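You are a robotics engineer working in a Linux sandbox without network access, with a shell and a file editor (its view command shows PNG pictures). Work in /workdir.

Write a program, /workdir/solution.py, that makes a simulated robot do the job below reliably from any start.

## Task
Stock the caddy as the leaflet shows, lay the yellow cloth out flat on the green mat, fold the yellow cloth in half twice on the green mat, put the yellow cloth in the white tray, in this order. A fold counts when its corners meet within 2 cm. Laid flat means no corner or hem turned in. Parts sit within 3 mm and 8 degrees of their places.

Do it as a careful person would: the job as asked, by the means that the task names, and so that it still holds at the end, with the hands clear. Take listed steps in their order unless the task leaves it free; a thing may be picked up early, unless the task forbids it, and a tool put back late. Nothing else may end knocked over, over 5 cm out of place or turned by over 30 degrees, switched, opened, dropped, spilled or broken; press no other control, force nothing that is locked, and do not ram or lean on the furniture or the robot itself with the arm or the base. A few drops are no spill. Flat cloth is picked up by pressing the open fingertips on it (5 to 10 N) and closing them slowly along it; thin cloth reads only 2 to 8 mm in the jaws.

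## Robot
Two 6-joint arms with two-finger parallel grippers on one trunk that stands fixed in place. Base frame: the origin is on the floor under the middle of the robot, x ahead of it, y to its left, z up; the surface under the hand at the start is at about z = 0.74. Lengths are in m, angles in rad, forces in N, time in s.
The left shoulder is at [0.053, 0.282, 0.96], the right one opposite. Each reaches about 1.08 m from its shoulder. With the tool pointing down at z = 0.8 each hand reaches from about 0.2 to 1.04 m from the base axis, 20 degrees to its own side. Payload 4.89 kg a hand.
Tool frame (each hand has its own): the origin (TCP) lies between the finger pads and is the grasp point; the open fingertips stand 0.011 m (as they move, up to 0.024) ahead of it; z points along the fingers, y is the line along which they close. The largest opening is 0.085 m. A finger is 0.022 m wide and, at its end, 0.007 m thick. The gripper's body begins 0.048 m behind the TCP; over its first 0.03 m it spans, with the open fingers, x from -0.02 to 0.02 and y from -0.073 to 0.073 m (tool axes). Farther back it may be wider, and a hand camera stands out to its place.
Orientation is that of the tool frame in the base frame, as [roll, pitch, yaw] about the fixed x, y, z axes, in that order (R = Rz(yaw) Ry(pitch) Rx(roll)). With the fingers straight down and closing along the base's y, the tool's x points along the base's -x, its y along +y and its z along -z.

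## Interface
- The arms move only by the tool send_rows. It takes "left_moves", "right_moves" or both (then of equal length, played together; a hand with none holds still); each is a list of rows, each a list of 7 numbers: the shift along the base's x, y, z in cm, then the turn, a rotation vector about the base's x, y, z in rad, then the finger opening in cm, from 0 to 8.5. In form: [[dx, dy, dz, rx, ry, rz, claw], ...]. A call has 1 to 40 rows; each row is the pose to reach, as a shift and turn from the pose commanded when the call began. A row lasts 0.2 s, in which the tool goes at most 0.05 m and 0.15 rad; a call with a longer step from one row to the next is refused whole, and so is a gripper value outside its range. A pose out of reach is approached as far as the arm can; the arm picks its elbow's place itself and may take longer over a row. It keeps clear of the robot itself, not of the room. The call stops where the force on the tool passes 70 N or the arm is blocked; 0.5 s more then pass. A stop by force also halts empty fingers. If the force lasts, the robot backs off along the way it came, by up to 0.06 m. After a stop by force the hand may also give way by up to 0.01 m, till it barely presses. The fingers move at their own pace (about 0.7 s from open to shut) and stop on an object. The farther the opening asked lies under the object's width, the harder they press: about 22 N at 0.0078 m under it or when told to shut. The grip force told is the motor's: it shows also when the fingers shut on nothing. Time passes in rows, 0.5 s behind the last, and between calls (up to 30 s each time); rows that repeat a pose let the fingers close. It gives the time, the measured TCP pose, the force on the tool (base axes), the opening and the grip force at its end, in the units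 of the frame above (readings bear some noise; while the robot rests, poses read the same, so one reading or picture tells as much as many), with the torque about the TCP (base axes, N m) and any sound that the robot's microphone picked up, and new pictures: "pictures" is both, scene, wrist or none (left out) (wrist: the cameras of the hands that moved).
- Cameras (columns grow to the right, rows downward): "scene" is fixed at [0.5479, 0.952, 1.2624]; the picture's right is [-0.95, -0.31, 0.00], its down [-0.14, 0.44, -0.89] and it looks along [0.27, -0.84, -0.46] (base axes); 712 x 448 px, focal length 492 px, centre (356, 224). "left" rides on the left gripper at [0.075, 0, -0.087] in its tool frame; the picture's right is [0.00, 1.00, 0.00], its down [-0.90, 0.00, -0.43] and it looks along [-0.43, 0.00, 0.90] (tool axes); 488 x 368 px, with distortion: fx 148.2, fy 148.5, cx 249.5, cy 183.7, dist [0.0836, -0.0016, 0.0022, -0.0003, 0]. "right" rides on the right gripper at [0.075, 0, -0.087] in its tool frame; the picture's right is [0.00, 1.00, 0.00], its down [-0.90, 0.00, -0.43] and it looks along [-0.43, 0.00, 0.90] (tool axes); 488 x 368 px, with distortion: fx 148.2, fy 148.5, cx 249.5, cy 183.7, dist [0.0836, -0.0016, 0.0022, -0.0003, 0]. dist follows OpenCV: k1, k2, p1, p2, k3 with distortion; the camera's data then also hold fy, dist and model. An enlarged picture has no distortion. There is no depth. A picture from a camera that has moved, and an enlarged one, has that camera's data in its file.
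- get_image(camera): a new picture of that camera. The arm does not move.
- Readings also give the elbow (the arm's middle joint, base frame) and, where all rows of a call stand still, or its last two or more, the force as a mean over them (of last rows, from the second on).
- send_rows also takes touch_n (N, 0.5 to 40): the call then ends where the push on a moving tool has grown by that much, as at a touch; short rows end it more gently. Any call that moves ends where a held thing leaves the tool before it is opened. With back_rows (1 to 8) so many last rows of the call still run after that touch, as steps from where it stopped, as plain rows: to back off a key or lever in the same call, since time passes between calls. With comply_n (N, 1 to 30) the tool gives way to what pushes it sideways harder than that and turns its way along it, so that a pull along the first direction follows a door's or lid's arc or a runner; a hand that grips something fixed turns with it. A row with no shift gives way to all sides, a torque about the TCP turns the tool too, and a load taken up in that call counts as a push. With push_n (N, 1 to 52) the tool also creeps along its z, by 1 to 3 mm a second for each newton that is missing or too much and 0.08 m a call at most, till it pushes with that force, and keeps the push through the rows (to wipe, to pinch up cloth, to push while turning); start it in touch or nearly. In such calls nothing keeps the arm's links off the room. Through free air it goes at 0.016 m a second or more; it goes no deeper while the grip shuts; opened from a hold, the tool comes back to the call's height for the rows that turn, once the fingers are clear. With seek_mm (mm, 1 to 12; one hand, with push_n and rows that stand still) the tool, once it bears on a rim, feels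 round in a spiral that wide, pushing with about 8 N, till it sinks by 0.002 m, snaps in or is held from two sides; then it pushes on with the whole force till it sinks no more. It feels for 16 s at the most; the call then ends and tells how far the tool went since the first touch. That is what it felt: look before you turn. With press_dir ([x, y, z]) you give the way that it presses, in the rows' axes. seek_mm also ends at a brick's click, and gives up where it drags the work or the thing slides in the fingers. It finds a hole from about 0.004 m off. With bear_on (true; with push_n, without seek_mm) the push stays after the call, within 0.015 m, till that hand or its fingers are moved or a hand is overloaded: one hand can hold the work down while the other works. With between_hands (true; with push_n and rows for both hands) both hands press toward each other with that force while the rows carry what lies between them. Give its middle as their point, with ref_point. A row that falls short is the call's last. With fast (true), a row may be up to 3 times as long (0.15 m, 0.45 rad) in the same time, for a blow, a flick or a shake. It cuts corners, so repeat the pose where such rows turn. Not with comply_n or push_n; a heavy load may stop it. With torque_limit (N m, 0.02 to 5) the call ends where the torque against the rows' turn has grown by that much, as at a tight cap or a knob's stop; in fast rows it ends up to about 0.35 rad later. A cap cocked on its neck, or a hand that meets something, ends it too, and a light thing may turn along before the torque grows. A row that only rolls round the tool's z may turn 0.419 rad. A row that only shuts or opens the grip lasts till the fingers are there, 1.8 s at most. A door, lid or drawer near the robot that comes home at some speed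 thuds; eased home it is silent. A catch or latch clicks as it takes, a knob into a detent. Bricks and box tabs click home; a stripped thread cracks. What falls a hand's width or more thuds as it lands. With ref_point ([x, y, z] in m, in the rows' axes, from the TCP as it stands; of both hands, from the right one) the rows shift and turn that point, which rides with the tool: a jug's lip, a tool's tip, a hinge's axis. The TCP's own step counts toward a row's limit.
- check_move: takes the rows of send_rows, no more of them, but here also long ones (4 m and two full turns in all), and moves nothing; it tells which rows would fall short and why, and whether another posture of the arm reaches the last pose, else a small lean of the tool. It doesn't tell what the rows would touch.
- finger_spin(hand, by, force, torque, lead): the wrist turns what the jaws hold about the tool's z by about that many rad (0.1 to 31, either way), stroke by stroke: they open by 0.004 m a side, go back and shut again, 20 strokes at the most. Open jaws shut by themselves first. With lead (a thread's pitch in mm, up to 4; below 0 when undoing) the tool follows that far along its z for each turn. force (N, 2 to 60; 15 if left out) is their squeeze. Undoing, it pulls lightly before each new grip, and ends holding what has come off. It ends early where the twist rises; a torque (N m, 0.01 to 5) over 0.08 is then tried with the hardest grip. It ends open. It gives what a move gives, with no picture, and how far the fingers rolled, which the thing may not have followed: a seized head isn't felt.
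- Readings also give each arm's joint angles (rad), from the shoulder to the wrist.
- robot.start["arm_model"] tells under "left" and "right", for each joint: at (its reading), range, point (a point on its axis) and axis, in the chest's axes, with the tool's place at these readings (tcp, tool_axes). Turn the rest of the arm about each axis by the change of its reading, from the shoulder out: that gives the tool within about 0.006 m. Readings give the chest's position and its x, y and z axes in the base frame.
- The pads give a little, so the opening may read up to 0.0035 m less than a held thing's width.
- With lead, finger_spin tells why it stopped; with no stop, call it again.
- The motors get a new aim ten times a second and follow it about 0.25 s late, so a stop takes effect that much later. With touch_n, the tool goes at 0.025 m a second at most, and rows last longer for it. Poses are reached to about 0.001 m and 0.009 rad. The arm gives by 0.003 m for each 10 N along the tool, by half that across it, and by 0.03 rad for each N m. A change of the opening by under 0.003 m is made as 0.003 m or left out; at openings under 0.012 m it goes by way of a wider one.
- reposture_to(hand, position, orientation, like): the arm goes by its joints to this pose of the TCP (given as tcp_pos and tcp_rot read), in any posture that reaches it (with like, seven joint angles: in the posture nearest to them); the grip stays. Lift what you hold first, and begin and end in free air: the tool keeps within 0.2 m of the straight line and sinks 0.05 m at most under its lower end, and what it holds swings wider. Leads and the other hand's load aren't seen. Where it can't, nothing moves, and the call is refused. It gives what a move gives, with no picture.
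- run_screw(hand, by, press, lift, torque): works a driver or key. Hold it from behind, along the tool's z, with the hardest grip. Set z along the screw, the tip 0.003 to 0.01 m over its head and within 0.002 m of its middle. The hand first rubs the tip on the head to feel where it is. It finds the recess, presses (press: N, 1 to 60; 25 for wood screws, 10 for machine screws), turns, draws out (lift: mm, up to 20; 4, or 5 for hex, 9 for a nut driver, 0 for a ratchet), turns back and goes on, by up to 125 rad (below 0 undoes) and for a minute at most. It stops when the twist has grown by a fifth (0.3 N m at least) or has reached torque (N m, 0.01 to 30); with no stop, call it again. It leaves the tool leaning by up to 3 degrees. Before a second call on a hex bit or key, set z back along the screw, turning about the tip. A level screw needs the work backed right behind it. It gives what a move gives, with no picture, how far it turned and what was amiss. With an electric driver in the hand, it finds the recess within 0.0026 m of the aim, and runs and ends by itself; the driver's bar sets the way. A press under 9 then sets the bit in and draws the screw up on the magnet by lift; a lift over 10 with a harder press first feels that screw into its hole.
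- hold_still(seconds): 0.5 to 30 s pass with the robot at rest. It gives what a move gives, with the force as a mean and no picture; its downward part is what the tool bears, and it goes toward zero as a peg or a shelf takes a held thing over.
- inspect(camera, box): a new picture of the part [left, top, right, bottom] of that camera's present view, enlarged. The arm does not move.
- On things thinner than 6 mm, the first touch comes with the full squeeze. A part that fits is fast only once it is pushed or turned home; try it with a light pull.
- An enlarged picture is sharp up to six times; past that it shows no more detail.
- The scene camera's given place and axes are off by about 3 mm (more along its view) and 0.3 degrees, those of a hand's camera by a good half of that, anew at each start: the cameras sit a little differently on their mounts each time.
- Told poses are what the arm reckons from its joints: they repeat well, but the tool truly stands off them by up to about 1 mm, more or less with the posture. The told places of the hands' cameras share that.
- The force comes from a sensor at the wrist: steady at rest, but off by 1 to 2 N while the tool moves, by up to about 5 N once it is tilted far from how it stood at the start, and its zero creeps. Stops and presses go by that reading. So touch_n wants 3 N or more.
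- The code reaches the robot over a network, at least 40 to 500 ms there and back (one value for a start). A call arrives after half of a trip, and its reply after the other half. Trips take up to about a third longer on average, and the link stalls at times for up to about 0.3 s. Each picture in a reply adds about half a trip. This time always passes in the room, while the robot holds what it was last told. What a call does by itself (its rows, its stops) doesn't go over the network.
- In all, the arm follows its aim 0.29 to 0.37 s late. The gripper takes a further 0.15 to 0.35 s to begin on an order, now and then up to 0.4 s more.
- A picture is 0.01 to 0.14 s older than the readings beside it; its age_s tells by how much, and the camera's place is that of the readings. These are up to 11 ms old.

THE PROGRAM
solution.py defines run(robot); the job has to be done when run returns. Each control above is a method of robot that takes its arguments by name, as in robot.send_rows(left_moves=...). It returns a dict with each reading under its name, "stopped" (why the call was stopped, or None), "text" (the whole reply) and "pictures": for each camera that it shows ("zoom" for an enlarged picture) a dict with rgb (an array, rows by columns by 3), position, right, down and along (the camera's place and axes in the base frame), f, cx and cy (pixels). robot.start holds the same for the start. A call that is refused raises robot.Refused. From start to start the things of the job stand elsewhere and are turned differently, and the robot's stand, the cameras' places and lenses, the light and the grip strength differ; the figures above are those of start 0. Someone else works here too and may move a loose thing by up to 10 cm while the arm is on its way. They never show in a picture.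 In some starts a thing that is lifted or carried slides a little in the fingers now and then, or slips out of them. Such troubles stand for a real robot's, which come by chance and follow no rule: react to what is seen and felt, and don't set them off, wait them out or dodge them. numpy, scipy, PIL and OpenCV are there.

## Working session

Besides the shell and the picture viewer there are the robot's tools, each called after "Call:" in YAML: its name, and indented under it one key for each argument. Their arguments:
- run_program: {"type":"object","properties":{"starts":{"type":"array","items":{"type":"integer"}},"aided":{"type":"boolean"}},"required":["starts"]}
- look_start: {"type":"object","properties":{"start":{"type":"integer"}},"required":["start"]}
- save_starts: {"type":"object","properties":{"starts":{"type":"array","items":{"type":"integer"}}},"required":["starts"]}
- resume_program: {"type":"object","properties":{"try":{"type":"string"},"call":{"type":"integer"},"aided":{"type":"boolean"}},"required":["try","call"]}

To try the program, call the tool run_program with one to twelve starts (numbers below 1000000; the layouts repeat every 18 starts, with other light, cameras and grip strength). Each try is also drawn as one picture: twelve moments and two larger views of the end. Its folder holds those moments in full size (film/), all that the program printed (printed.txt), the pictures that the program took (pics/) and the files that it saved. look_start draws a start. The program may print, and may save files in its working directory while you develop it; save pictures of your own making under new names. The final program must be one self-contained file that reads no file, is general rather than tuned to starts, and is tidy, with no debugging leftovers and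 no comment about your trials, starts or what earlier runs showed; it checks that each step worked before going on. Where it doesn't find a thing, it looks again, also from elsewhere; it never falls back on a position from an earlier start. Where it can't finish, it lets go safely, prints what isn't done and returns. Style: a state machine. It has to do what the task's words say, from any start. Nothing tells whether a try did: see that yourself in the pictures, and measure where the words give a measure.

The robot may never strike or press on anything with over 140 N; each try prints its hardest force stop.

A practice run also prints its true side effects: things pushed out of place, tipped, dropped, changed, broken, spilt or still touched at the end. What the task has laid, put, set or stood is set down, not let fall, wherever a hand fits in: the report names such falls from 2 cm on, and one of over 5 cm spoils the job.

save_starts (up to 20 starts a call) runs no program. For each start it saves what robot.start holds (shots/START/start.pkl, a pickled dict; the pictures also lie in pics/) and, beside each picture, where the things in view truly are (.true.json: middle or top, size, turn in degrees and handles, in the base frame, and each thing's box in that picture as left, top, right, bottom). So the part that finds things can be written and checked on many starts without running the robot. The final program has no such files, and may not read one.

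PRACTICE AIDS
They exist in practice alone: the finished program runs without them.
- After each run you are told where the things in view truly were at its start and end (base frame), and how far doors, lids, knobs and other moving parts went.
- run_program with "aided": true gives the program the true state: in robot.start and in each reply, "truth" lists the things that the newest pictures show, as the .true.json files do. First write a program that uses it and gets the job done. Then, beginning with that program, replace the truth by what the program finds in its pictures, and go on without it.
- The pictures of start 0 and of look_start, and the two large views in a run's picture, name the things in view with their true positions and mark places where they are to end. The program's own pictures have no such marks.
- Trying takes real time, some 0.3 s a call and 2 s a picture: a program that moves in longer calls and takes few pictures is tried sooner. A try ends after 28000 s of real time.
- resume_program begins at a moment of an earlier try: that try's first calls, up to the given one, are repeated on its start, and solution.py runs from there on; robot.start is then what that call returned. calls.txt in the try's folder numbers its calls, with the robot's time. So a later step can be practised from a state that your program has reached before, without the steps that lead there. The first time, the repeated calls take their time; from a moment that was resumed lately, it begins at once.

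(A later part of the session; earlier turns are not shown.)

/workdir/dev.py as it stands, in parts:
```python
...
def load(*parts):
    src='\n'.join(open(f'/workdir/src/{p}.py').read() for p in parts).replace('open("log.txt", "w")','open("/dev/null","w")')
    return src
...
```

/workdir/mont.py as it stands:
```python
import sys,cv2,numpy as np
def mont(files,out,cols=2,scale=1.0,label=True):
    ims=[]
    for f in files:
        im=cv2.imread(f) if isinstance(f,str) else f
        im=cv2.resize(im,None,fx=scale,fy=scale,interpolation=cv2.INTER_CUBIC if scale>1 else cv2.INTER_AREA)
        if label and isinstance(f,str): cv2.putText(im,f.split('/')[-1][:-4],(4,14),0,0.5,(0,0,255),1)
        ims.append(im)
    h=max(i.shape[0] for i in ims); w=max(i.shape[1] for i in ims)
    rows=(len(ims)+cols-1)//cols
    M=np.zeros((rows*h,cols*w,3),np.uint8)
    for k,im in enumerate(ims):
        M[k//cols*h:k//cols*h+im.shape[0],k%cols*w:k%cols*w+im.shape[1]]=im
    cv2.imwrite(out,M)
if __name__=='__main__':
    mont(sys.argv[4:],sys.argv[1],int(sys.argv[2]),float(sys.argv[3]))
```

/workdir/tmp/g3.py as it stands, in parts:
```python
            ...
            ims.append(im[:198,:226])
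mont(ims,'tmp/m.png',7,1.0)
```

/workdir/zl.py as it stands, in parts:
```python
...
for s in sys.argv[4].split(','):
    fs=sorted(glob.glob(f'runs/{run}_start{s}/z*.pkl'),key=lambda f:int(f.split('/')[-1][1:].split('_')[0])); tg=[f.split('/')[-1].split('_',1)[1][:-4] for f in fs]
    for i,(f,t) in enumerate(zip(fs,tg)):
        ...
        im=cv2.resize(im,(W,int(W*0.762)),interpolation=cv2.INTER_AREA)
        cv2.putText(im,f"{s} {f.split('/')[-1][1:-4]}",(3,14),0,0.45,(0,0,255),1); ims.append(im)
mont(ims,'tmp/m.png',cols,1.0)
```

```bash
cd /workdir && cat src/stock.py
```

```text
class Stocking:
    """The states in which the left hand stocks the caddy. Each one returns the next."""

    TRAVEL_Z = 0.93         # the TCP's height for passing over everything
    CARRY_Z = 0.882         # the same for the foot of a carried thing
    LOOKOUTS = ((0.72, 0.12), (0.7, 0.52), (0.86, 0.33), (0.86, 0.62), (0.88, 0.05), (0.74, -0.15))
    WRIST = ((0.13, 0.042), (0.16, 0.042), (0.19, 0.045), (0.22, 0.055), (0.26, 0.06))     # balls behind the TCP
    HANDY = 1.9             # a thing that lies with its head this way can be stood up in one turn

    def __init__(self, rig):
        self.rig = rig
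        self.items = cleaning_set()
        self.caddy = Caddy(self.items, rig.palette["left"])
        self.yaw = self.pitch = 0.0
        self.item = self.plan = self.held = None
        self.calibrated = self.surveyed = False
        self.turns = 0

    def missing(self):
        return [f"stocking the {item.name}" for item in self.items if not item.stocked]

    def go(self, pos, yaw=None, pitch=None, opening=None, **options):
        """Moves the TCP in a line, turning by way of the front, where the wrist is free."""
        rig, start = self.rig, self.rig.pos("left")
        yaw, pitch = self.yaw if yaw is None else yaw, self.pitch if pitch is None else pitch
        count = max(1, math.ceil(abs(yaw - self.yaw) / 0.8))
        way = []
        for t in np.arange(1, count + 1) / count:
            place = start + t * (pos - start)
            rot = tool(self.yaw + t * (yaw - self.yaw), self.pitch + t * (pitch - self.pitch))
            way.append((place, rig.within_reach("left", place, rot), opening))
        self.yaw, self.pitch = yaw, pitch
        stop = rig.move(left=way, **options)
        if stop and "touch_n" not in options:
            raise Failure(stop)
        return stop

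    def rise(self, above=0.0):
        pos = self.rig.pos("left")
        if pos[2] < self.TRAVEL_Z + above - 0.01:
            rot = self.rig.within_reach("left", at(pos, self.TRAVEL_Z + above), self.rig.rot("left"))
            if self.rig.move(left=[(at(pos, self.TRAVEL_Z + above), rot, None)]):
                raise Failure("the hand can't rise")

    def free_spot(self):
        return self.caddy.middle + (-0.18, -0.36)

    def room(self, tcps, rots, opening, beside):
        """For each pose of the hand, its least distance from all but the thing `beside`; -1 out of reach."""
        hull = hand_hull(opening)
        padding = np.r_[np.zeros(len(hull)), [radius for _, radius in self.WRIST]]
        hull = np.vstack([hull, [(0, 0, -behind) for behind, _ in self.WRIST]])
        points = tcps[:, None] + np.einsum("nij,kj->nki", rots, hull)
        posts = np.array([post for item in self.items if item is not beside for post in item.posts()])
        posts = posts[np.argsort(np.linalg.norm(posts[:, :2] - tcps[0, :2], axis=1))[:70]]
        outside = np.linalg.norm(points[:, :, None, :2] - posts[:, :2], axis=-1) - posts[:, 2]
        above = points[:, :, None, 2] - posts[:, 3]
        gaps = np.where(above > 0, np.hypot(np.maximum(outside, 0), above), outside).min(2) - padding
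        floor = points[..., 2] - padding - np.where(self.caddy.covers(points, 0.004), CADDY_Z, TABLE_Z)
        fits = [self.rig.reaches("left", p, r) and self.rig.reaches("left", p + 0.06 * UP, r) for p, r in zip(tcps, rots)]
        return np.where(fits, np.minimum(np.minimum(gaps, 3 * floor).min(1), 0.012), -1)

    def grip_point(self, item, foot, rot):
        """Where the TCP is when the hand, turned as `rot`, holds the item standing at `foot`."""
        dip = 0.011 * abs(rot[2, 0])
        reach = fingertip(item.width) - 0.008
        return foot + (item.grip + dip + 0.008 * -rot[2, 2]) * UP - reach * rot[:, 2]

    def plan_grip(self, item):
        """The yaw for taking, the pitch and the yaw for putting that leave the hand the most room."""
        ends = [(item.foot, item.yaw, 0.014), (self.caddy.seat(item), self.caddy.yaw + QUARTER, item.play)]
        plans = []
        for pitch in (0.52, -0.52) if item.tall else (0, 0.15, -0.15, 0.3, -0.3, 0.45, -0.45):
            choices = []
            for foot, along, play in ends:
                yaws = np.arange(-2.7, 2.71, 0.15) if item.round else wrap(along + vec(0, math.pi))
                rots = np.array([tool(yaw, pitch) for yaw in yaws])
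                tcps = np.array([self.grip_point(item, foot, rot) for rot in rots])
                choices.append((yaws, self.room(tcps, rots, item.width + play, item)))
            (take, take_gaps), (put, put_gaps) = choices
            gaps = np.minimum.outer(take_gaps, put_gaps)
            worth = (gaps + 0.2 * np.add.outer(take_gaps, put_gaps) - 0.005 * abs(pitch)
                     - 0.0005 * (abs(np.subtract.outer(take, put)) + abs(take)[:, None]))
            i, j = np.unravel_index(worth.argmax(), worth.shape)
            plans.append((worth[i, j], gaps[i, j], take[i], pitch, put[j]))
        _, gap, *plan = max(plans)
        log('PLAN', item.name, gap, np.array(plan))  #dbg
        self.gap = gap  #dbg
        if gap < -0.004:
            raise Failure(f"no room to handle the {item.name}")
        return plan

    def fallen_point(self, item, level, rot):
        """Where the TCP is when the hand, turned as `rot`, holds the item at a level as it lies."""
        tip = item.foot + level * item.frame[:, 2] + 0.008 * rot[:, 2]
        ground = max(item.points()[:, 2].min(), TABLE_Z + 0.001)
        tip[2] = max(tip[2], ground + 0.003 + 0.011 * abs(rot[2, 0]))
        return tip - fingertip(item.widths(level, 0.011).max()) * rot[:, 2]

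    def fallen_grips(self, item):
        """The grips on a fallen thing that leave the hand room, as (room, level, opening, yaw, pitch)."""
        free = item.round and item.frame[2, 2] < -0.9
        yaws = np.arange(-2.7, 2.71, 0.45) if free else wrap(bearing(item.closing()) + vec(QUARTER, -QUARTER))
        angles = list(itertools.product(yaws, np.linspace(-0.9, 0.9, 19)))
        rots = np.array([tool(*pair) for pair in angles])
        for level in item.holds():
            opening = min(item.widths(level, 0.025).max() + 0.012, OPEN)
            tcps = np.array([self.fallen_point(item, level, rot) for rot in rots])
            for room, tcp, rot, pair in zip(self.room(tcps, rots, opening, item), tcps, rots, angles):
                x, _, z = ((item.points() - tcp) @ rot).T
                at_palm = np.any(z < np.where(abs(x) < 0.03, -0.044, -0.07))
                at_leaflet = (tcp - 0.25 * rot[:, 2])[0] > max(self.caddy.middle[0], tcp[0]) + 0.03
                if room > 0 and not at_palm and not at_leaflet:
                    yield room, level, opening, *pair

    def plan_turn(self, item):
        """A grip on a fallen thing, with the yaw and pitch that set it down upright or else a step nearer to that."""
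        axis, spot = item.frame[:, 2], self.free_spot()
        goals = ((0, 0), (QUARTER, self.HANDY), (-QUARTER, self.HANDY - math.pi), (QUARTER, 0), (math.pi, 0))
        plans = []
        for room, level, opening, yaw, pitch in self.fallen_grips(item):
            held = (item.points() - self.fallen_point(item, level, tool(yaw, pitch))) @ tool(yaw, pitch)
            for rank, (tilt, end_yaw) in enumerate(goals):
                end_pitch = wrap(pitch + math.atan2(axis[:2] @ heading(yaw), axis[2]) - tilt)
                if -0.5 < end_pitch < 0.78:
                    rot = tool(end_yaw, end_pitch)
                    tcp = at(spot, TABLE_Z + 0.002 - (held @ rot[2]).min())
                    if self.room(tcp[None], rot[None], opening, item)[0] > 0.003:
                        worth = room - 0.005 * max(abs(pitch), abs(end_pitch)) - 0.1 * abs(level - item.waist)
                        plans.append((room > 0.004, -rank, worth, (level, opening, yaw, pitch, end_yaw, end_pitch)))
                        break
        log('TURN', item.name, len(plans), *([max(plans)[1], max(plans)[2], np.array(max(plans)[3])] if plans else []))  #dbg
        return max(plans)[-1] if plans else None

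    def calibrate(self):
        """Finds how the hand's camera sits on its mount, from the caddy's rings seen at three yaws."""
        rig, caddy = self.rig, self.caddy
        sights = []
        for yaw in (0.0, 1.4, -1.4):
            self.go(at(caddy.middle - (0.05, 0), self.TRAVEL_Z), yaw, 0.0, OPEN, hold=1)
            view = rig.zoom("left", caddy.corners(0.005), "calib")
            sights += [(view, item, view.pixels(point)) for item, point in caddy.rings(view).items()]
        if len(sights) < 12:
            raise Failure("the caddy's rings don't show")

        def misfit(x):
            caddy.middle, caddy.yaw = x[6:8], x[8]
            misses = [(view.shifted(x[:6]).on_level(pixel, CADDY_Z) - caddy.pocket(item))[:2] / 0.0003
                      for view, item, pixel in sights]
            return np.concatenate([*misses, x[:3] / 0.002, x[3:6] / 0.004])

        best = optimize.least_squares(misfit, vec(*np.zeros(6), *caddy.middle, caddy.yaw), x_scale=0.001, loss="soft_l1")
        log('CALIB', len(sights), best.x * 1000, np.abs(misfit(best.x)).max())  #dbg
        rig.error["left"], caddy.middle, caddy.yaw = best.x[:6], best.x[6:8], best.x[8]
        self.calibrated = True

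    def begin(self):
        self.rig.move(right=[(resting_place("right"), tool(), OPEN)])
        return self.survey

    def look_from(self, x, y):
        self.go(vec(x, y, 1.02), 0.0, 0.0, OPEN, hold=1)
        return self.rig.zoom("left", box_points((x - 0.2, y - 0.27), (x + 0.25, y + 0.27), TABLE_Z), "survey")

    def survey(self):
        """Looks over the bench for the caddy and all that isn't in it yet, from more places where one doesn't show."""
        self.rise()
        views = [self.look_from(*place) for place in self.LOOKOUTS[:3]]
        found = [item for item in self.items if item.stocked]
        if not self.calibrated or 2 * len(self.caddy.rings(views[2])) < len(self.items) - len(found):
            self.caddy.search(views[2])
            for item in found:
                self.caddy.enter(item)
        for item in sorted(self.items, key=lambda item: item.colour == "black"):
            if item.stocked:
                item.doubtful |= item.share(views[2]) < 0.3
            else:
                before = item.foot
                item.doubtful |= not item.upright
                if item.search(views, found, before if item.doubtful else None) < 0.55:
                    views += [self.look_from(*place) for place in self.LOOKOUTS[len(views):]]
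                    item.search(views, found, before)
                item.doubtful |= item.share(*views) < 0.45 or (before is not None and length(item.foot - before) > 0.008)
                log('FOUND', item.name, item.share(*views), off(self.rig, item), item.doubtful)  #dbg
                found.append(item)
        if not self.calibrated:
            self.calibrate()
        self.surveyed = True
        return self.examine

    def examine(self):
        """Looks from three sides at each thing that may have fallen over."""
        rig, caddy = self.rig, self.caddy
        for item in (item for item in self.items if item.doubtful):
            views, guess = [], item.middle[:2]
            self.rise()
            for offset in ((-0.06, 0), (0.13, 0.15), (0.13, -0.15)):
                place = np.minimum(guess + offset, (caddy.middle[0] + 0.06, 1))
                self.go(at(place, self.TRAVEL_Z), 0.0, 0.0, OPEN, hold=1)
                views.append(rig.zoom("left", box_points(guess - 0.09, guess + 0.09, CADDY_Z), "examine"))
            item.fit_fallen(views)
            log('EXAM', item.name, item.share(*views), item.middle, math.degrees(math.acos(item.frame[2, 2])), math.degrees(bearing(item.frame[:, 2])), true_thing(rig, item.name))  #dbg
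            item.stocked = item.upright and length(item.foot - caddy.seat(item)) < 0.006
            if item.share(*views) < 0.5:
                item.decoys.append(guess)
                raise Failure(f"the {item.name} doesn't show")
            if item.upright:
                levels = (POCKET_Z, CADDY_Z) if caddy.covers(item.foot, 0) else (TABLE_Z,)
                item.foot = at(item.middle, min(levels, key=lambda z: abs(z - item.foot[2])))
                item.frame = turn(item.yaw * UP)
            item.doubtful = False
        return self.locate

    def locate(self):
        """Measures the next thing from above, after a look at its neighbours."""
        rig = self.rig
        item = self.item = next((item for item in self.items if not item.stocked), None)
        if item is None:
            return self.inspect
        yaw = self.plan_grip(item)[0] if item.upright else 0.0
        self.rise()
        aside = 0.1 * (item.round and item.upright) * across(heading(yaw))  # shows its side; the jaws centre it that way
        self.go(at(item.middle[:2] + 0.07 * heading(yaw) + aside, self.TRAVEL_Z), yaw, 0.0, OPEN, hold=1)
        if not self.surveyed:
            view = rig.zoom("left", box_points(item.foot - 0.2, item.foot + 0.2, TABLE_Z), "around")
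            for other in self.items:
                if not other.stocked and 0.08 < length((other.foot - view.position)[:2]) < 0.25:
                    log('  near', other.name, other.share(view))  #dbg
                    if other.share(view) < 0.3:
                        return self.survey
        self.surveyed = False
        reach = 0.05 if item.upright else 0.08
        view = rig.zoom("left", box_points(item.middle - reach, item.middle + reach, item.middle[2]), "top")
        moved = item.fit(view)
        log('TOP', item.name, item.share(view), moved, off(rig, item))  #dbg
        if item.share(view) < 0.45 or moved > 0.02:
            raise Failure(f"the {item.name} isn't where it was")
        return self.take if item.upright else self.turn_up

    def grasp(self, tcp, width):
        """Goes down beside the thing and closes on it."""
        rig, item = self.rig, self.item
        if self.go(tcp, touch_n=6, hold=1):
            raise Failure(f"something is in the way at the {item.name}")
        rig.move(left=[(None, None, width - 0.012)], hold=2)
        log('GRIP', rig.width("left"))  #dbg
        if abs(rig.width("left") - width) > 0.008:
            raise Failure(f"missed the {item.name}")
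        self.held = (item.points() - rig.pos("left")) @ rig.rot("left")

    def take(self):
        rig, item = self.rig, self.item
        yaw, pitch, _ = self.plan = self.plan_grip(item)
        grip = self.grip_point(item, item.foot, tool(yaw, pitch))
        top = item.foot[2] + item.height
        self.go(at(grip, max(0.905, top + 0.04)), yaw, pitch, item.width + 0.014)
        self.go(at(grip, top + 0.04), hold=1)
        view = rig.zoom("left", box_points(item.foot - 0.035, item.foot + 0.035, item.foot[2], top), "pre")
        moved = item.fit(view)
        log('PRE', item.share(view), moved * 1000)  #dbg
        if item.share(view) < 0.45 or moved > 0.005:
            raise Failure(f"the {item.name} has moved")
        self.grasp(grip, item.width)
        return self.put

    def put(self):
        rig, item, caddy = self.rig, self.item, self.caddy
        _, pitch, yaw = self.plan

        def holding(z):
            return self.grip_point(item, at(caddy.pocket(item), z), tool(yaw, pitch))

        def foot_z():
            return rig.pos("left")[2] - holding(0)[2]

        self.go(at(rig.pos("left"), holding(self.CARRY_Z)[2]), step=0.03)
        DROP(self, holding(self.CARRY_Z), yaw)  #dbg
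        self.go(holding(self.CARRY_Z), yaw, step=0.035, hold=1)
        rings = caddy.rings(rig.zoom("left", caddy.corners(0), "rings"))
        before = caddy.pocket(item)  #dbg
        if not rings:
            raise Failure("the caddy isn't where it was")
        caddy.settle(rings)
        log('RINGS', len(rings), (caddy.pocket(item) - before) * 1000, caddy.yaw)  #dbg
        if not item.round:
            yaw += wrap(caddy.yaw + QUARTER - yaw, math.pi)
        self.go(holding(CADDY_Z + 0.06), yaw)
        self.go(holding(CADDY_Z + 0.012), step=0.025, hold=1)
        self.go(holding(POCKET_Z - 0.003), step=0.003, touch_n=5)
        log('DOWN', foot_z(), rig.force('left'))  #dbg
        if foot_z() > POCKET_Z + 0.008:
            rig.move(left=[(None, None, None)], hold=4, push_n=9, seek_mm=5, press_dir=[0, 0, -1])
            log('SEEK', foot_z(), (rig.pos('left') - holding(foot_z())) * 1000)  #dbg
        if foot_z() > POCKET_Z + 0.012:
            raise Failure(f"the {item.name} doesn't go into its pocket")
        if not self.holds():
            raise Failure(f"the {item.name} slipped from the hand")
        self.let_go(item.play)
        caddy.enter(item)
        view = rig.zoom("left", box_points(item.foot - 0.04, item.foot + 0.04, CADDY_Z, POCKET_Z + item.height), "seated")
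        log('SEATED', item.share(view))  #dbg
        if item.share(view) < 0.3:
            item.stocked = False
            raise Failure(f"the {item.name} doesn't show in its pocket")
        self.turns = 0
        return self.locate

    def turn_up(self):
        """Takes a fallen thing and sets it down at the free spot, upright or nearer to that."""
        item = self.item
        self.turns += 1
        if self.turns > 12:
            raise Failure(f"the {item.name} won't stand")
        plan = self.plan_turn(item)
        if plan is None or (self.turns % 3 == 0 and length(item.middle[:2] - self.free_spot()) > 0.08):
            return self.nudge
        level, opening, yaw, pitch, *end = plan
        grip = self.fallen_point(item, level, tool(yaw, pitch))
        self.go(at(grip, self.TRAVEL_Z), yaw, pitch, opening)
        self.go(grip + 0.05 * UP, step=0.02, hold=1)
        self.grasp(grip, item.widths(level, 0.011).max())
        self.set_down(*end)
        item.doubtful = True
        return self.examine

    def nudge(self):
        """Draws a fallen thing a little way into the open, with the fingertips on top of it."""
        item, strokes = self.item, []
        closing, width = item.closing(), item.widths(item.waist, 0.011).max()
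        rot = tool(wrap(bearing(closing) + QUARTER, math.pi))
        for way in (closing, -closing, across(closing), -across(closing)):
            runs = np.outer((0.015, 0.025, 0.04), at(way, 0))
            gain = self.room(self.fallen_point(item, item.waist, rot) + runs, np.array([rot] * 3), width, item).sum()
            top = at(item.middle[:2] - 0.008 * way, item.points()[:, 2].max() + TIP + 0.003)
            for yaw in wrap(bearing(way) + vec(0, math.pi)):
                room = self.room(top + runs - runs[0], np.array([tool(yaw)] * 3), 0.0, item).min()
                strokes.append((gain + 5 * room, top, way, yaw))
        _, top, way, yaw = max(strokes, key=lambda stroke: stroke[0])
        log('NUDGE', np.array([s[0] for s in strokes]), way, top)  #dbg
        self.go(at(top, self.TRAVEL_Z), yaw, 0.0, 0.0)
        self.go(top + 0.05 * UP)
        self.go(top, touch_n=6, hold=1)
        self.rig.move(left=[(None, None, None)] * 5 + [(self.rig.pos("left") + at(0.036 * way, 0), None, None)],
                      step=0.006, push_n=4, press_dir=[0, 0, -1])
        item.doubtful = True
        return self.examine

    def holds(self):
        return self.held is not None and self.rig.width("left") > self.rig.grip["left"] + 0.003

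    def set_down(self, yaw, pitch):
        """Carries what the hand holds to the free spot and lowers it until it touches."""
        spot = self.free_spot()
        lowest = (self.held @ tool(yaw, pitch).T)[:, 2].min()
        self.rise(0.02)
        self.go(at(spot, self.TRAVEL_Z + 0.02), step=0.035, pitch=0.0)
        self.go(at(spot, TABLE_Z + 0.11), yaw, pitch)
        self.go(at(spot, TABLE_Z + 0.02 - lowest), step=0.025, hold=1)
        self.go(at(spot, TABLE_Z - 0.015 - lowest), step=0.003, touch_n=5)
        log('SETDOWN', self.rig.pos('left')[2] + lowest, self.rig.force('left'))  #dbg
        self.item.foot, self.item.frame = at(spot, TABLE_Z), np.eye(3)
        self.let_go(0.016)

    def let_go(self, play):
        self.rig.move(left=[(None, None, min(self.rig.width("left") + play, OPEN))], hold=1)
        self.held = None
        self.rise()

    def inspect(self):
        """Checks that each thing sits in its pocket."""
        self.go(at(self.caddy.middle - (0.05, 0), 1.0), 0.0, 0.0, OPEN, hold=1)
        view = self.rig.zoom("left", self.caddy.corners(0.04), "stocked")
        for item in self.items:
            item.doubtful = item.share(view) < 0.45
            log('CHECK', item.name, item.share(view), off(self.rig, item), true_thing(self.rig, item.name))  #dbg
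        self.item = None
        if any(item.doubtful for item in self.items):
            self.examine()
        return self.survey if self.missing() else None

    def recover(self):
        """Sets down what the hand still holds, and lets a fallen thing come to rest."""
        if self.holds():
            self.set_down(0.0, self.pitch)
        elif self.rig.pos("left")[2] < self.TRAVEL_Z - 0.01:
            self.let_go(0.004)
        self.held = None
        self.rig.robot.hold_still(seconds=3)
        if self.item and self.calibrated:
            self.item.doubtful = True
        return self.survey
def DROP(*a): pass  #dbg
def off(rig, item):  #dbg
    t = true_thing(rig, item.name)  #dbg
    return None if t is None else (np.round((item.foot[:2] + item.frame[:2, 2] * item.height / 2 - t['centre'][:2]) * 1000, 1), None if item.round else round(wrap(math.degrees(item.yaw) - t['yaw'], 180), 1))  #dbg
```

```bash
cd /workdir && cat > tmp/first.py <<'E'
# first.py run width cols starts tags : only the first picture of each tag
import sys,glob,pickle,cv2,numpy as np
sys.path.insert(0,'.')
from mont import mont
run,W,cols=sys.argv[1],int(sys.argv[2]),int(sys.argv[3]); ims=[]
tags=sys.argv[5].split(',')
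for s in sys.argv[4].split(','):
    fs=sorted(glob.glob(f'runs/{run}_start{s}/z*.pkl'),key=lambda f:int(f.split('/')[-1][1:].split('_')[0])); tg=[f.split('/')[-1].split('_',1)[1][:-4] for f in fs]
    for t in tags:
        if t not in tg: continue
        f=fs[tg.index(t)]
        im=pickle.load(open(f,'rb'))['pic']['rgb'][:,:,::-1].copy()
        if im.shape[1]>500: im=im[:,62:650]
        im=cv2.resize(im,(W,int(W*0.762)),interpolation=cv2.INTER_AREA)
        cv2.putText(im,f"{s} {f.split('/')[-1][1:-4]}",(3,14),0,0.45,(0,0,255),1); ims.append(im)
mont(ims,'tmp/m.png',cols,1.0)
E
python3 tmp/first.py 044 480 4 19,21,22,23,24,25,26,27,28,29 flat; for s in 19 21 22 23 24 25 26 27 28 29; do echo $s; grep -E "^(SHEET|RES)" runs/044_start$s/log.txt | head -6 | cut -c1-230; done
```

```text
19
RES flat [293, 294, 297, 298, 416, 420] [[0.719, -0.166, 0.743], [1.017, -0.151, 0.743], [1.005, 0.142, 0.743], [0.708, 0.128, 0.743]] 1.0 0.75
SHEET Sheet([ 0.865 -0.01 ] L[295. 294. 297. 294.] a[90, 92, 95, 89] g[5.3 2.5 4.9 1.7] r0.6)
RES fold1 [2, 9, 291, 291, 297, 297] [[0.926, 0.068, 0.743], [0.92, 0.061, 0.745], [0.629, 0.069, 0.739], [0.629, 0.07, 0.737]] 0.52 0.77
SHEET Sheet([ 0.802 -0.001] L[138. 244. 151. 244.] a[80, 88, 90, 87] g[3.4 2.4 1.7 3.6] r1.5)
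RES flat [290, 293, 296, 297, 415, 417] [[1.017, -0.157, 0.744], [1.004, 0.139, 0.743], [0.711, 0.126, 0.745], [0.72, -0.164, 0.743]] 1.0 0.75
SHEET Sheet([ 0.868 -0.012] L[295. 287. 294. 297.] a[91, 93, 85, 90] g[3.5 4.  2.5 0.5] r0.6)
21
RES flat [286, 290, 293, 298, 412, 414] [[0.962, -0.215, 0.743], [0.954, 0.078, 0.743], [0.664, 0.072, 0.75], [0.664, -0.214, 0.743]] 0.97 0.756
SHEET Sheet([ 0.815 -0.066] L[295. 279. 294. 300.] a[89, 96, 81, 93] g[2.8 4.8 3.5 3.5] r0.6)
RES flat [287, 291, 292, 293, 405, 417] [[0.951, 0.094, 0.748], [0.957, -0.199, 0.749], [0.666, -0.211, 0.743], [0.66, 0.076, 0.753]] 0.98 0.753
SHEET Sheet([ 0.812 -0.056] L[294. 291. 293. 295.] a[92, 80, 93, 84] g[2.2 0.3 5.2 1. ] r0.8)
RES fold1 [9, 19, 275, 282, 292, 298] [[0.575, 0.02, 0.733], [0.866, 0.017, 0.751], [0.873, 0.019, 0.745], [0.592, 0.015, 0.727]] 0.53 0.751
SHEET Sheet([ 0.741 -0.05 ] L[148. 263. 147. 264.] a[86, 89, 98, 93] g[0.6 2.6 3.7 0.9] r0.6)
22
RES flat [290, 296, 297, 297, 416, 418] [[0.671, -0.217, 0.743], [0.967, -0.206, 0.743], [0.954, 0.091, 0.744], [0.658, 0.073, 0.743]] 1.0 0.749
SHEET Sheet([ 0.816 -0.063] L[294. 291. 292. 296.] a[88, 90, 91, 89] g[2.7 2.2 4.3 0.6] r0.7)
RES fold1 [5, 6, 289, 294, 295, 300] [[0.866, 0.02, 0.743], [0.86, 0.019, 0.745], [0.567, 0.004, 0.728], [0.572, 0.003, 0.729]] 0.49 0.771
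SHEET Sheet([ 0.739 -0.055] L[153. 253. 131. 261.] a[81, 90, 96, 82] g[5.1 2.1 2.7 0.4] r2.3)
RES flat [291, 294, 295, 297, 413, 420] [[0.667, -0.217, 0.744], [0.657, 0.074, 0.744], [0.954, 0.09, 0.743], [0.961, -0.205, 0.743]] 0.99 0.747
SHEET Sheet([ 0.812 -0.061] L[292. 293. 294. 295.] a[87, 92, 96, 87] g[2.6 3.3 6.  0.6] r0.7)
23
RES flat [285, 291, 297, 298, 409, 419] [[0.718, -0.217, 0.743], [1.015, -0.199, 0.743], [0.995, 0.097, 0.747], [0.705, 0.068, 0.743]] 0.99 0.751
SHEET Sheet([ 0.859 -0.059] L[295. 286. 296. 297.] a[93, 78, 78, 93] g[2.3 0.3 5.9 0.8] r0.9)
RES fold1 [22, 44, 249, 270, 290, 311] [[0.929, 0.016, 0.743], [0.907, 0.02, 0.745], [0.618, 0.003, 0.74], [0.66, -0.009, 0.741]] 0.5 0.757
SHEET Sheet([ 0.809 -0.047] L[144. 223. 151. 221.] a[86, 97, 94, 82] g[0.7 2.8 7.8 0.4] r3.4)
RES flat [284, 286, 287, 291, 389, 422] [[0.715, -0.215, 0.743], [0.712, 0.069, 0.75], [1.002, 0.094, 0.743], [1.0, -0.193, 0.752]] 0.98 0.76
SHEET Sheet([ 0.862 -0.057] L[295. 277. 293. 300.] a[109, 89, 104, 89] g[7.9 3.3 2.5 3.4] r1.0)
24
RES flat [291, 296, 296, 296, 415, 420] [[0.72, -0.172, 0.743], [1.016, -0.16, 0.743], [1.005, 0.136, 0.743], [0.709, 0.119, 0.743]] 1.0 0.749
SHEET Sheet([ 0.864 -0.017] L[294. 292. 297. 294.] a[93, 94, 103, 83] g[1.6 3.8 8.3 1.6] r0.7)
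RES wiped [295, 296, 296, 298, 419, 420] [[0.72, -0.172, 0.743], [1.016, -0.16, 0.743], [1.005, 0.136, 0.743], [0.707, 0.123, 0.743]] 1.0 0.746
SHEET Sheet([ 0.864 -0.017] L[294. 294. 298. 293.] a[93, 94, 91, 85] g[1.6 4.  4.8 2. ] r0.7)
RES fold1 [3, 5, 288, 291, 293, 296] [[0.92, 0.069, 0.743], [0.915, 0.068, 0.745], [0.624, 0.064, 0.731], [0.627, 0.065, 0.731]] 0.51 0.749
SHEET Sheet([ 0.797 -0.006] L[147. 241. 148. 244.] a[86, 88, 94, 87] g[1.5 1.8 2.7 0.3] r0.4)
25
RES flat [286, 293, 297, 299, 410, 421] [[0.721, -0.167, 0.743], [1.017, -0.144, 0.743], [0.993, 0.154, 0.743], [0.702, 0.118, 0.743]] 1.0 0.751
SHEET Sheet([ 0.863 -0.004] L[297. 286. 296. 295.] a[92, 90, 93, 86] g[2.2 2.7 7.7 1. ] r1.1)
RES wiped [285, 287, 296, 297, 405, 419] [[0.715, -0.161, 0.743], [1.01, -0.136, 0.743], [0.984, 0.16, 0.743], [0.699, 0.124, 0.743]] 1.0 0.753
SHEET Sheet([0.853 0.001] L[295. 295. 296. 294.] a[92, 90, 122, 88] g[ 2.3  2.  10.4  0.6] r0.6)
RES flat [285, 294, 295, 299, 413, 416] [[0.711, 0.12, 0.744], [0.719, -0.165, 0.743], [1.018, -0.157, 0.743], [1.004, 0.138, 0.743]] 1.0 0.754
SHEET Sheet([ 0.868 -0.013] L[296. 285. 293. 299.] a[89, 91, 95, 94] g[2.5 3.9 3.  2.6] r0.7)
26
RES flat [294, 296, 297, 297, 419, 419] [[0.668, -0.218, 0.743], [0.965, -0.206, 0.743], [0.952, 0.09, 0.743], [0.655, 0.076, 0.743]] 1.0 0.747
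SHEET Sheet([ 0.811 -0.062] L[295. 292. 296. 294.] a[95, 95, 94, 86] g[1.2 4.  5.2 1.2] r0.6)
RES fold1 [2, 4, 293, 294, 296, 297] [[0.872, 0.022, 0.743], [0.869, 0.021, 0.745], [0.575, 0.018, 0.738], [0.576, 0.017, 0.737]] 0.51 0.748
SHEET Sheet([ 0.739 -0.052] L[146. 262. 148. 264.] a[88, 89, 93, 87] g[0.6 1.7 2.7 0.3] r0.5)
RES flat [290, 291, 292, 297, 412, 415] [[0.962, -0.206, 0.745], [0.665, -0.213, 0.743], [0.658, 0.077, 0.754], [0.949, 0.086, 0.748]] 0.99 0.754
SHEET Sheet([ 0.81  -0.062] L[293. 289. 294. 299.] a[91, 90, 87, 93] g[2.  1.6 2.5 1.2] r0.7)
27
RES flat [273, 284, 296, 297, 393, 420] [[0.711, -0.116, 0.743], [1.007, -0.104, 0.743], [0.995, 0.193, 0.743], [0.713, 0.157, 0.743]] 0.98 0.757
SHEET Sheet([0.858 0.039] L[296. 276. 298. 296.] a[96, 90, 131, 85] g[2.4 2.2 6.2 0.9] r1.5)
RES flat [280, 284, 294, 297, 400, 417] [[0.706, 0.175, 0.743], [1.0, 0.183, 0.745], [1.006, -0.114, 0.743], [0.722, -0.104, 0.752]] 0.99 0.752
SHEET Sheet([0.858 0.033] L[297. 292. 296. 291.] a[86, 98, 101, 120] g[3.  1.7 4.9 7.6] r1.0)
RES wiped [286, 292, 294, 297, 410, 417] [[0.706, 0.175, 0.743], [1.0, 0.183, 0.745], [1.006, -0.114, 0.743], [0.714, -0.111, 0.754]] 0.99 0.754
SHEET Sheet([0.858 0.033] L[297. 292. 296. 291.] a[86, 98, 100, 88] g[2.9 2.  4.8 1.3] r1.0)
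28
RES flat [290, 296, 297, 298, 417, 419] [[0.711, 0.073, 0.743], [1.008, 0.079, 0.748], [1.01, -0.217, 0.743], [0.712, -0.217, 0.745]] 1.0 0.754
SHEET Sheet([ 0.865 -0.07 ] L[294. 294. 296. 300.] a[90, 89, 93, 90] g[4.4 2.6 3.5 1.7] r0.7)
RES fold1 [3, 12, 291, 293, 295, 297] [[0.626, 0.016, 0.732], [0.622, 0.019, 0.743], [0.917, 0.02, 0.745], [0.919, 0.022, 0.743]] 0.52 0.757
SHEET Sheet([ 0.813 -0.053] L[146. 215. 148. 219.] a[85, 92, 92, 88] g[0.7 2.2 0.8 0. ] r0.5)
RES flat [287, 293, 294, 295, 410, 418] [[0.718, -0.217, 0.743], [0.706, 0.07, 0.75], [0.998, 0.093, 0.743], [1.013, -0.201, 0.748]] 1.0 0.75
SHEET Sheet([ 0.861 -0.062] L[295. 289. 299. 296.] a[83, 93, 98, 88] g[1.1 4.  7.5 1.6] r0.8)
29
RES flat [285, 294, 295, 295, 406, 420] [[0.667, -0.168, 0.743], [0.959, -0.132, 0.76], [0.939, 0.152, 0.744], [0.646, 0.126, 0.743]] 1.0 0.76
SHEET Sheet([ 0.804 -0.005] L[297. 292. 298. 295.] a[98, 89, 94, 88] g[6.3 1.7 5.4 0.6] r0.5)
RES fold1 [5, 24, 280, 285, 295, 300] [[0.872, 0.072, 0.743], [0.856, 0.069, 0.76], [0.572, 0.07, 0.736], [0.577, 0.068, 0.736]] 0.52 0.76
SHEET Sheet([ 0.73  -0.001] L[147. 281. 147. 280.] a[87, 87, 92, 88] g[0.2 1.5 3.4 0.5] r0.5)
RES flat [276, 287, 294, 294, 396, 418] [[0.669, -0.169, 0.745], [0.661, 0.118, 0.743], [0.935, 0.153, 0.743], [0.962, -0.14, 0.744]] 0.99 0.758
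SHEET Sheet([ 0.804 -0.004] L[291. 292. 297. 291.] a[93, 90, 126, 88] g[ 0.2  3.8 12.8  2.8] r0.9)
```

View /workdir/tmp/m.png

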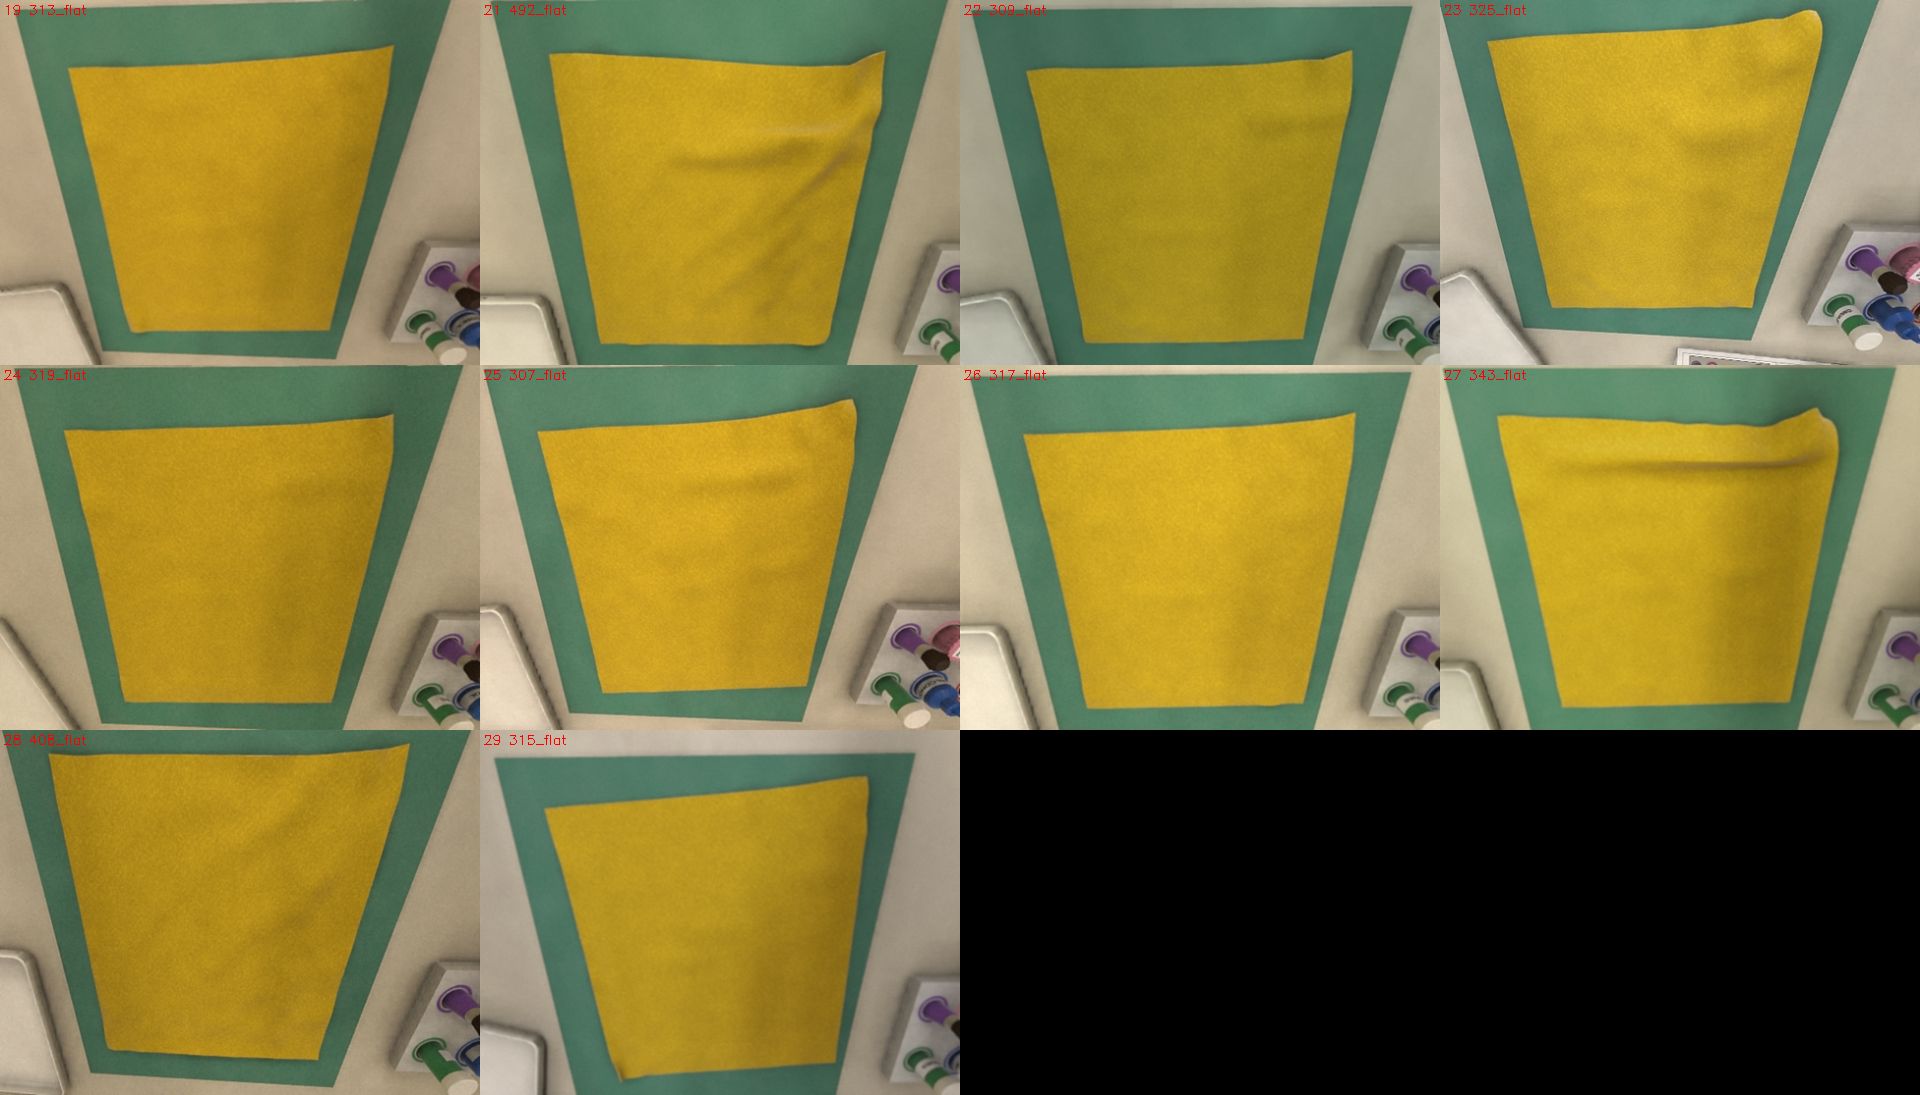

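```bash
cd /workdir && for s in 23 27 22; do echo == $s; awk '/STATE lay_out/{f=1} f{print} /SHEET/{if(f) exit}' runs/044_start$s/log.txt | tail -16 | cut -c1-230; done; cat > tmp/nth.py <<'E'
# nth.py run width cols starts tag:n,tag:n : n-th picture of each tag
import sys,glob,pickle,cv2,numpy as np
sys.path.insert(0,'.')
from mont import mont
run,W,cols=sys.argv[1],int(sys.argv[2]),int(sys.argv[3]); ims=[]
tags=[t.split(':') for t in sys.argv[5].split(',')]
for s in sys.argv[4].split(','):
    fs=sorted(glob.glob(f'runs/{run}_start{s}/z*.pkl'),key=lambda f:int(f.split('/')[-1][1:].split('_')[0])); tg=[f.split('/')[-1].split('_',1)[1][:-4] for f in fs]
    for t,n in tags:
        L=[f for f,g in zip(fs,tg) if g==t]
        try: f=L[int(n)]
        except IndexError: ims.append(np.zeros((int(W*0.762),W,3),np.uint8)); continue
        im=pickle.load(open(f,'rb'))['pic']['rgb'][:,:,::-1].copy()
        if im.shape[1]>500: im=im[:,62:650]
        im=cv2.resize(im,(W,int(W*0.762)),interpolation=cv2.INTER_AREA)
        cv2.putText(im,f"{s} {f.split('/')[-1][1:-4]}",(3,14),0,0.45,(0,0,255),1); ims.append(im)
mont(ims,'tmp/m.png',cols,1.0)
E
python3 tmp/nth.py 044 380 5 23,27,22,25 grip:2,hangleft:0,laid:0,laid:1,flat:0
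```

```text
== 23
  #317 zoom left laid
   cloth [268, 275, 294, 297, 386, 415] [[0.722, -0.215, 0.766], [1.015, -0.199, 0.743], [0.995, 0.097, 0.747], [0.724, 0.053, 0.764]] 0.97 0.771
  #318 zoom right laid
   cloth [268, 275, 293, 297, 386, 414] [[0.723, -0.215, 0.766], [1.015, -0.199, 0.743], [0.995, 0.097, 0.747], [0.724, 0.053, 0.764]] 0.97 0.771
  #319 t=467.4 l:[0.7169, 0.0715, 0.7701] F[0.7, -1.0, -0.5] w0.0197 g0.1 r:[0.7173, -0.2099, 0.7694] F[3.1, 0.8, 4.6] w0.0197 g0.1
  #320 t=468.7 l:[0.6889, 0.0912, 0.8588] F[-0.5, -1.1, -3.3] w0.02 g0.1 r:[0.6892, -0.2297, 0.859] F[2.6, 0.5, 2.9] w0.0197 g0.1
STATE check_flat 468.7
  #321 t=472.2 r:[0.55, -0.3997, 1.0234] F[-0.2, -0.1, -0.5] w0.0853 g0.1
  #322 t=475.5 l:[0.8413, -0.0665, 1.0621] F[-0.8, 0.0, -1.4] w0.0853 g0.1
  #323 zoom left 
   cloth [285, 291, 297, 298, 409, 419] [[0.718, -0.217, 0.743], [1.015, -0.199, 0.743], [0.995, 0.097, 0.747], [0.705, 0.068, 0.743]] 0.99 0.751
  #324 t=476.9 l:[0.842, -0.0674, 1.063] F[-0.7, -0.1, -1.6] w0.0853 g0.2
  #325 zoom left flat
   cloth [285, 291, 297, 298, 409, 419] [[0.718, -0.217, 0.743], [1.015, -0.199, 0.743], [0.995, 0.097, 0.747], [0.705, 0.068, 0.743]] 0.99 0.751
RES flat [285, 291, 297, 298, 409, 419] [[0.718, -0.217, 0.743], [1.015, -0.199, 0.743], [0.995, 0.097, 0.747], [0.705, 0.068, 0.743]] 0.99 0.751
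SHEET Sheet([ 0.859 -0.059] L[295. 286. 296. 297.] a[93, 78, 78, 93] g[2.3 0.3 5.9 0.8] r0.9)
== 27
  #335 zoom left laid
   cloth [272, 278, 291, 298, 389, 416] [[0.717, -0.114, 0.77], [1.007, -0.104, 0.743], [0.995, 0.194, 0.743], [0.72, 0.158, 0.766]] 0.97 0.77
  #336 zoom right laid
   cloth [272, 278, 291, 297, 389, 415] [[0.717, -0.114, 0.77], [1.007, -0.104, 0.743], [0.995, 0.193, 0.743], [0.72, 0.158, 0.766]] 0.97 0.77
  #337 t=518.3 l:[0.7164, 0.1752, 0.7694] F[1.2, -1.1, 0.6] w0.0196 g0.0 r:[0.7165, -0.116, 0.7696] F[0.0, 0.0, 2.1] w0.0196 g0.0
  #338 t=519.7 l:[0.6893, 0.1946, 0.8577] F[0.4, -1.0, -2.0] w0.02 g0.1 r:[0.6894, -0.1353, 0.8585] F[-0.4, 0.1, 0.0] w0.02 g0.1
STATE check_flat 519.7
  #339 t=523.2 r:[0.5494, -0.3995, 1.0244] F[0.3, -0.4, 0.5] w0.0852 g0.0
  #340 t=526.7 l:[0.8446, 0.0298, 1.0632] F[0.3, 0.7, 0.6] w0.0852 g0.1
  #341 zoom left 
   cloth [273, 284, 296, 297, 393, 420] [[0.711, -0.116, 0.743], [1.007, -0.104, 0.743], [0.995, 0.193, 0.743], [0.713, 0.157, 0.743]] 0.98 0.757
  #342 t=528.1 l:[0.8452, 0.0296, 1.0632] F[0.2, 0.6, 0.6] w0.0852 g0.1
  #343 zoom left flat
   cloth [273, 284, 296, 297, 393, 420] [[0.711, -0.116, 0.743], [1.007, -0.104, 0.743], [0.995, 0.193, 0.743], [0.713, 0.157, 0.743]] 0.98 0.757
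RES flat [273, 284, 296, 297, 393, 420] [[0.711, -0.116, 0.743], [1.007, -0.104, 0.743], [0.995, 0.193, 0.743], [0.713, 0.157, 0.743]] 0.98 0.757
SHEET Sheet([0.858 0.039] L[296. 276. 298. 296.] a[96, 90, 131, 85] g[2.4 2.2 6.2 0.9] r1.5)
== 22
  #301 zoom left laid
   cloth [276, 289, 291, 297, 400, 415] [[0.677, -0.218, 0.762], [0.967, -0.206, 0.743], [0.954, 0.091, 0.744], [0.668, 0.058, 0.77]] 0.99 0.77
  #302 zoom right laid
   cloth [276, 289, 291, 297, 400, 415] [[0.677, -0.218, 0.762], [0.967, -0.206, 0.743], [0.954, 0.091, 0.744], [0.668, 0.058, 0.769]] 0.99 0.769
  #303 t=472.1 l:[0.6685, 0.0704, 0.7693] F[1.4, -2.8, 3.3] w0.0196 g0.0 r:[0.6685, -0.2103, 0.7696] F[0.6, -0.7, -0.5] w0.0196 g0.1
  #304 t=473.5 l:[0.6413, 0.0905, 0.8577] F[0.7, -2.4, 0.6] w0.02 g0.0 r:[0.6411, -0.2296, 0.8587] F[-0.7, -1.1, -2.8] w0.0196 g0.0
STATE check_flat 473.5
  #305 t=477.1 r:[0.5491, -0.3999, 1.0244] F[0.7, 0.2, -0.3] w0.0848 g0.1
  #306 t=480.9 l:[0.7958, -0.0697, 1.063] F[0.7, -0.5, 0.1] w0.0853 g0.1
  #307 zoom left 
   cloth [290, 296, 297, 297, 416, 418] [[0.671, -0.217, 0.743], [0.967, -0.206, 0.743], [0.954, 0.091, 0.744], [0.658, 0.073, 0.743]] 1.0 0.749
  #308 t=482.4 l:[0.7959, -0.0693, 1.0633] F[0.8, -0.3, 0.8] w0.0853 g0.1
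  #309 zoom left flat
   cloth [290, 296, 297, 297, 416, 418] [[0.671, -0.217, 0.743], [0.967, -0.206, 0.743], [0.954, 0.091, 0.744], [0.658, 0.073, 0.743]] 1.0 0.749
RES flat [290, 296, 297, 297, 416, 418] [[0.671, -0.217, 0.743], [0.967, -0.206, 0.743], [0.954, 0.091, 0.744], [0.658, 0.073, 0.743]] 1.0 0.749
SHEET Sheet([ 0.816 -0.063] L[294. 291. 292. 296.] a[88, 90, 91, 89] g[2.7 2.2 4.3 0.6] r0.7)
```

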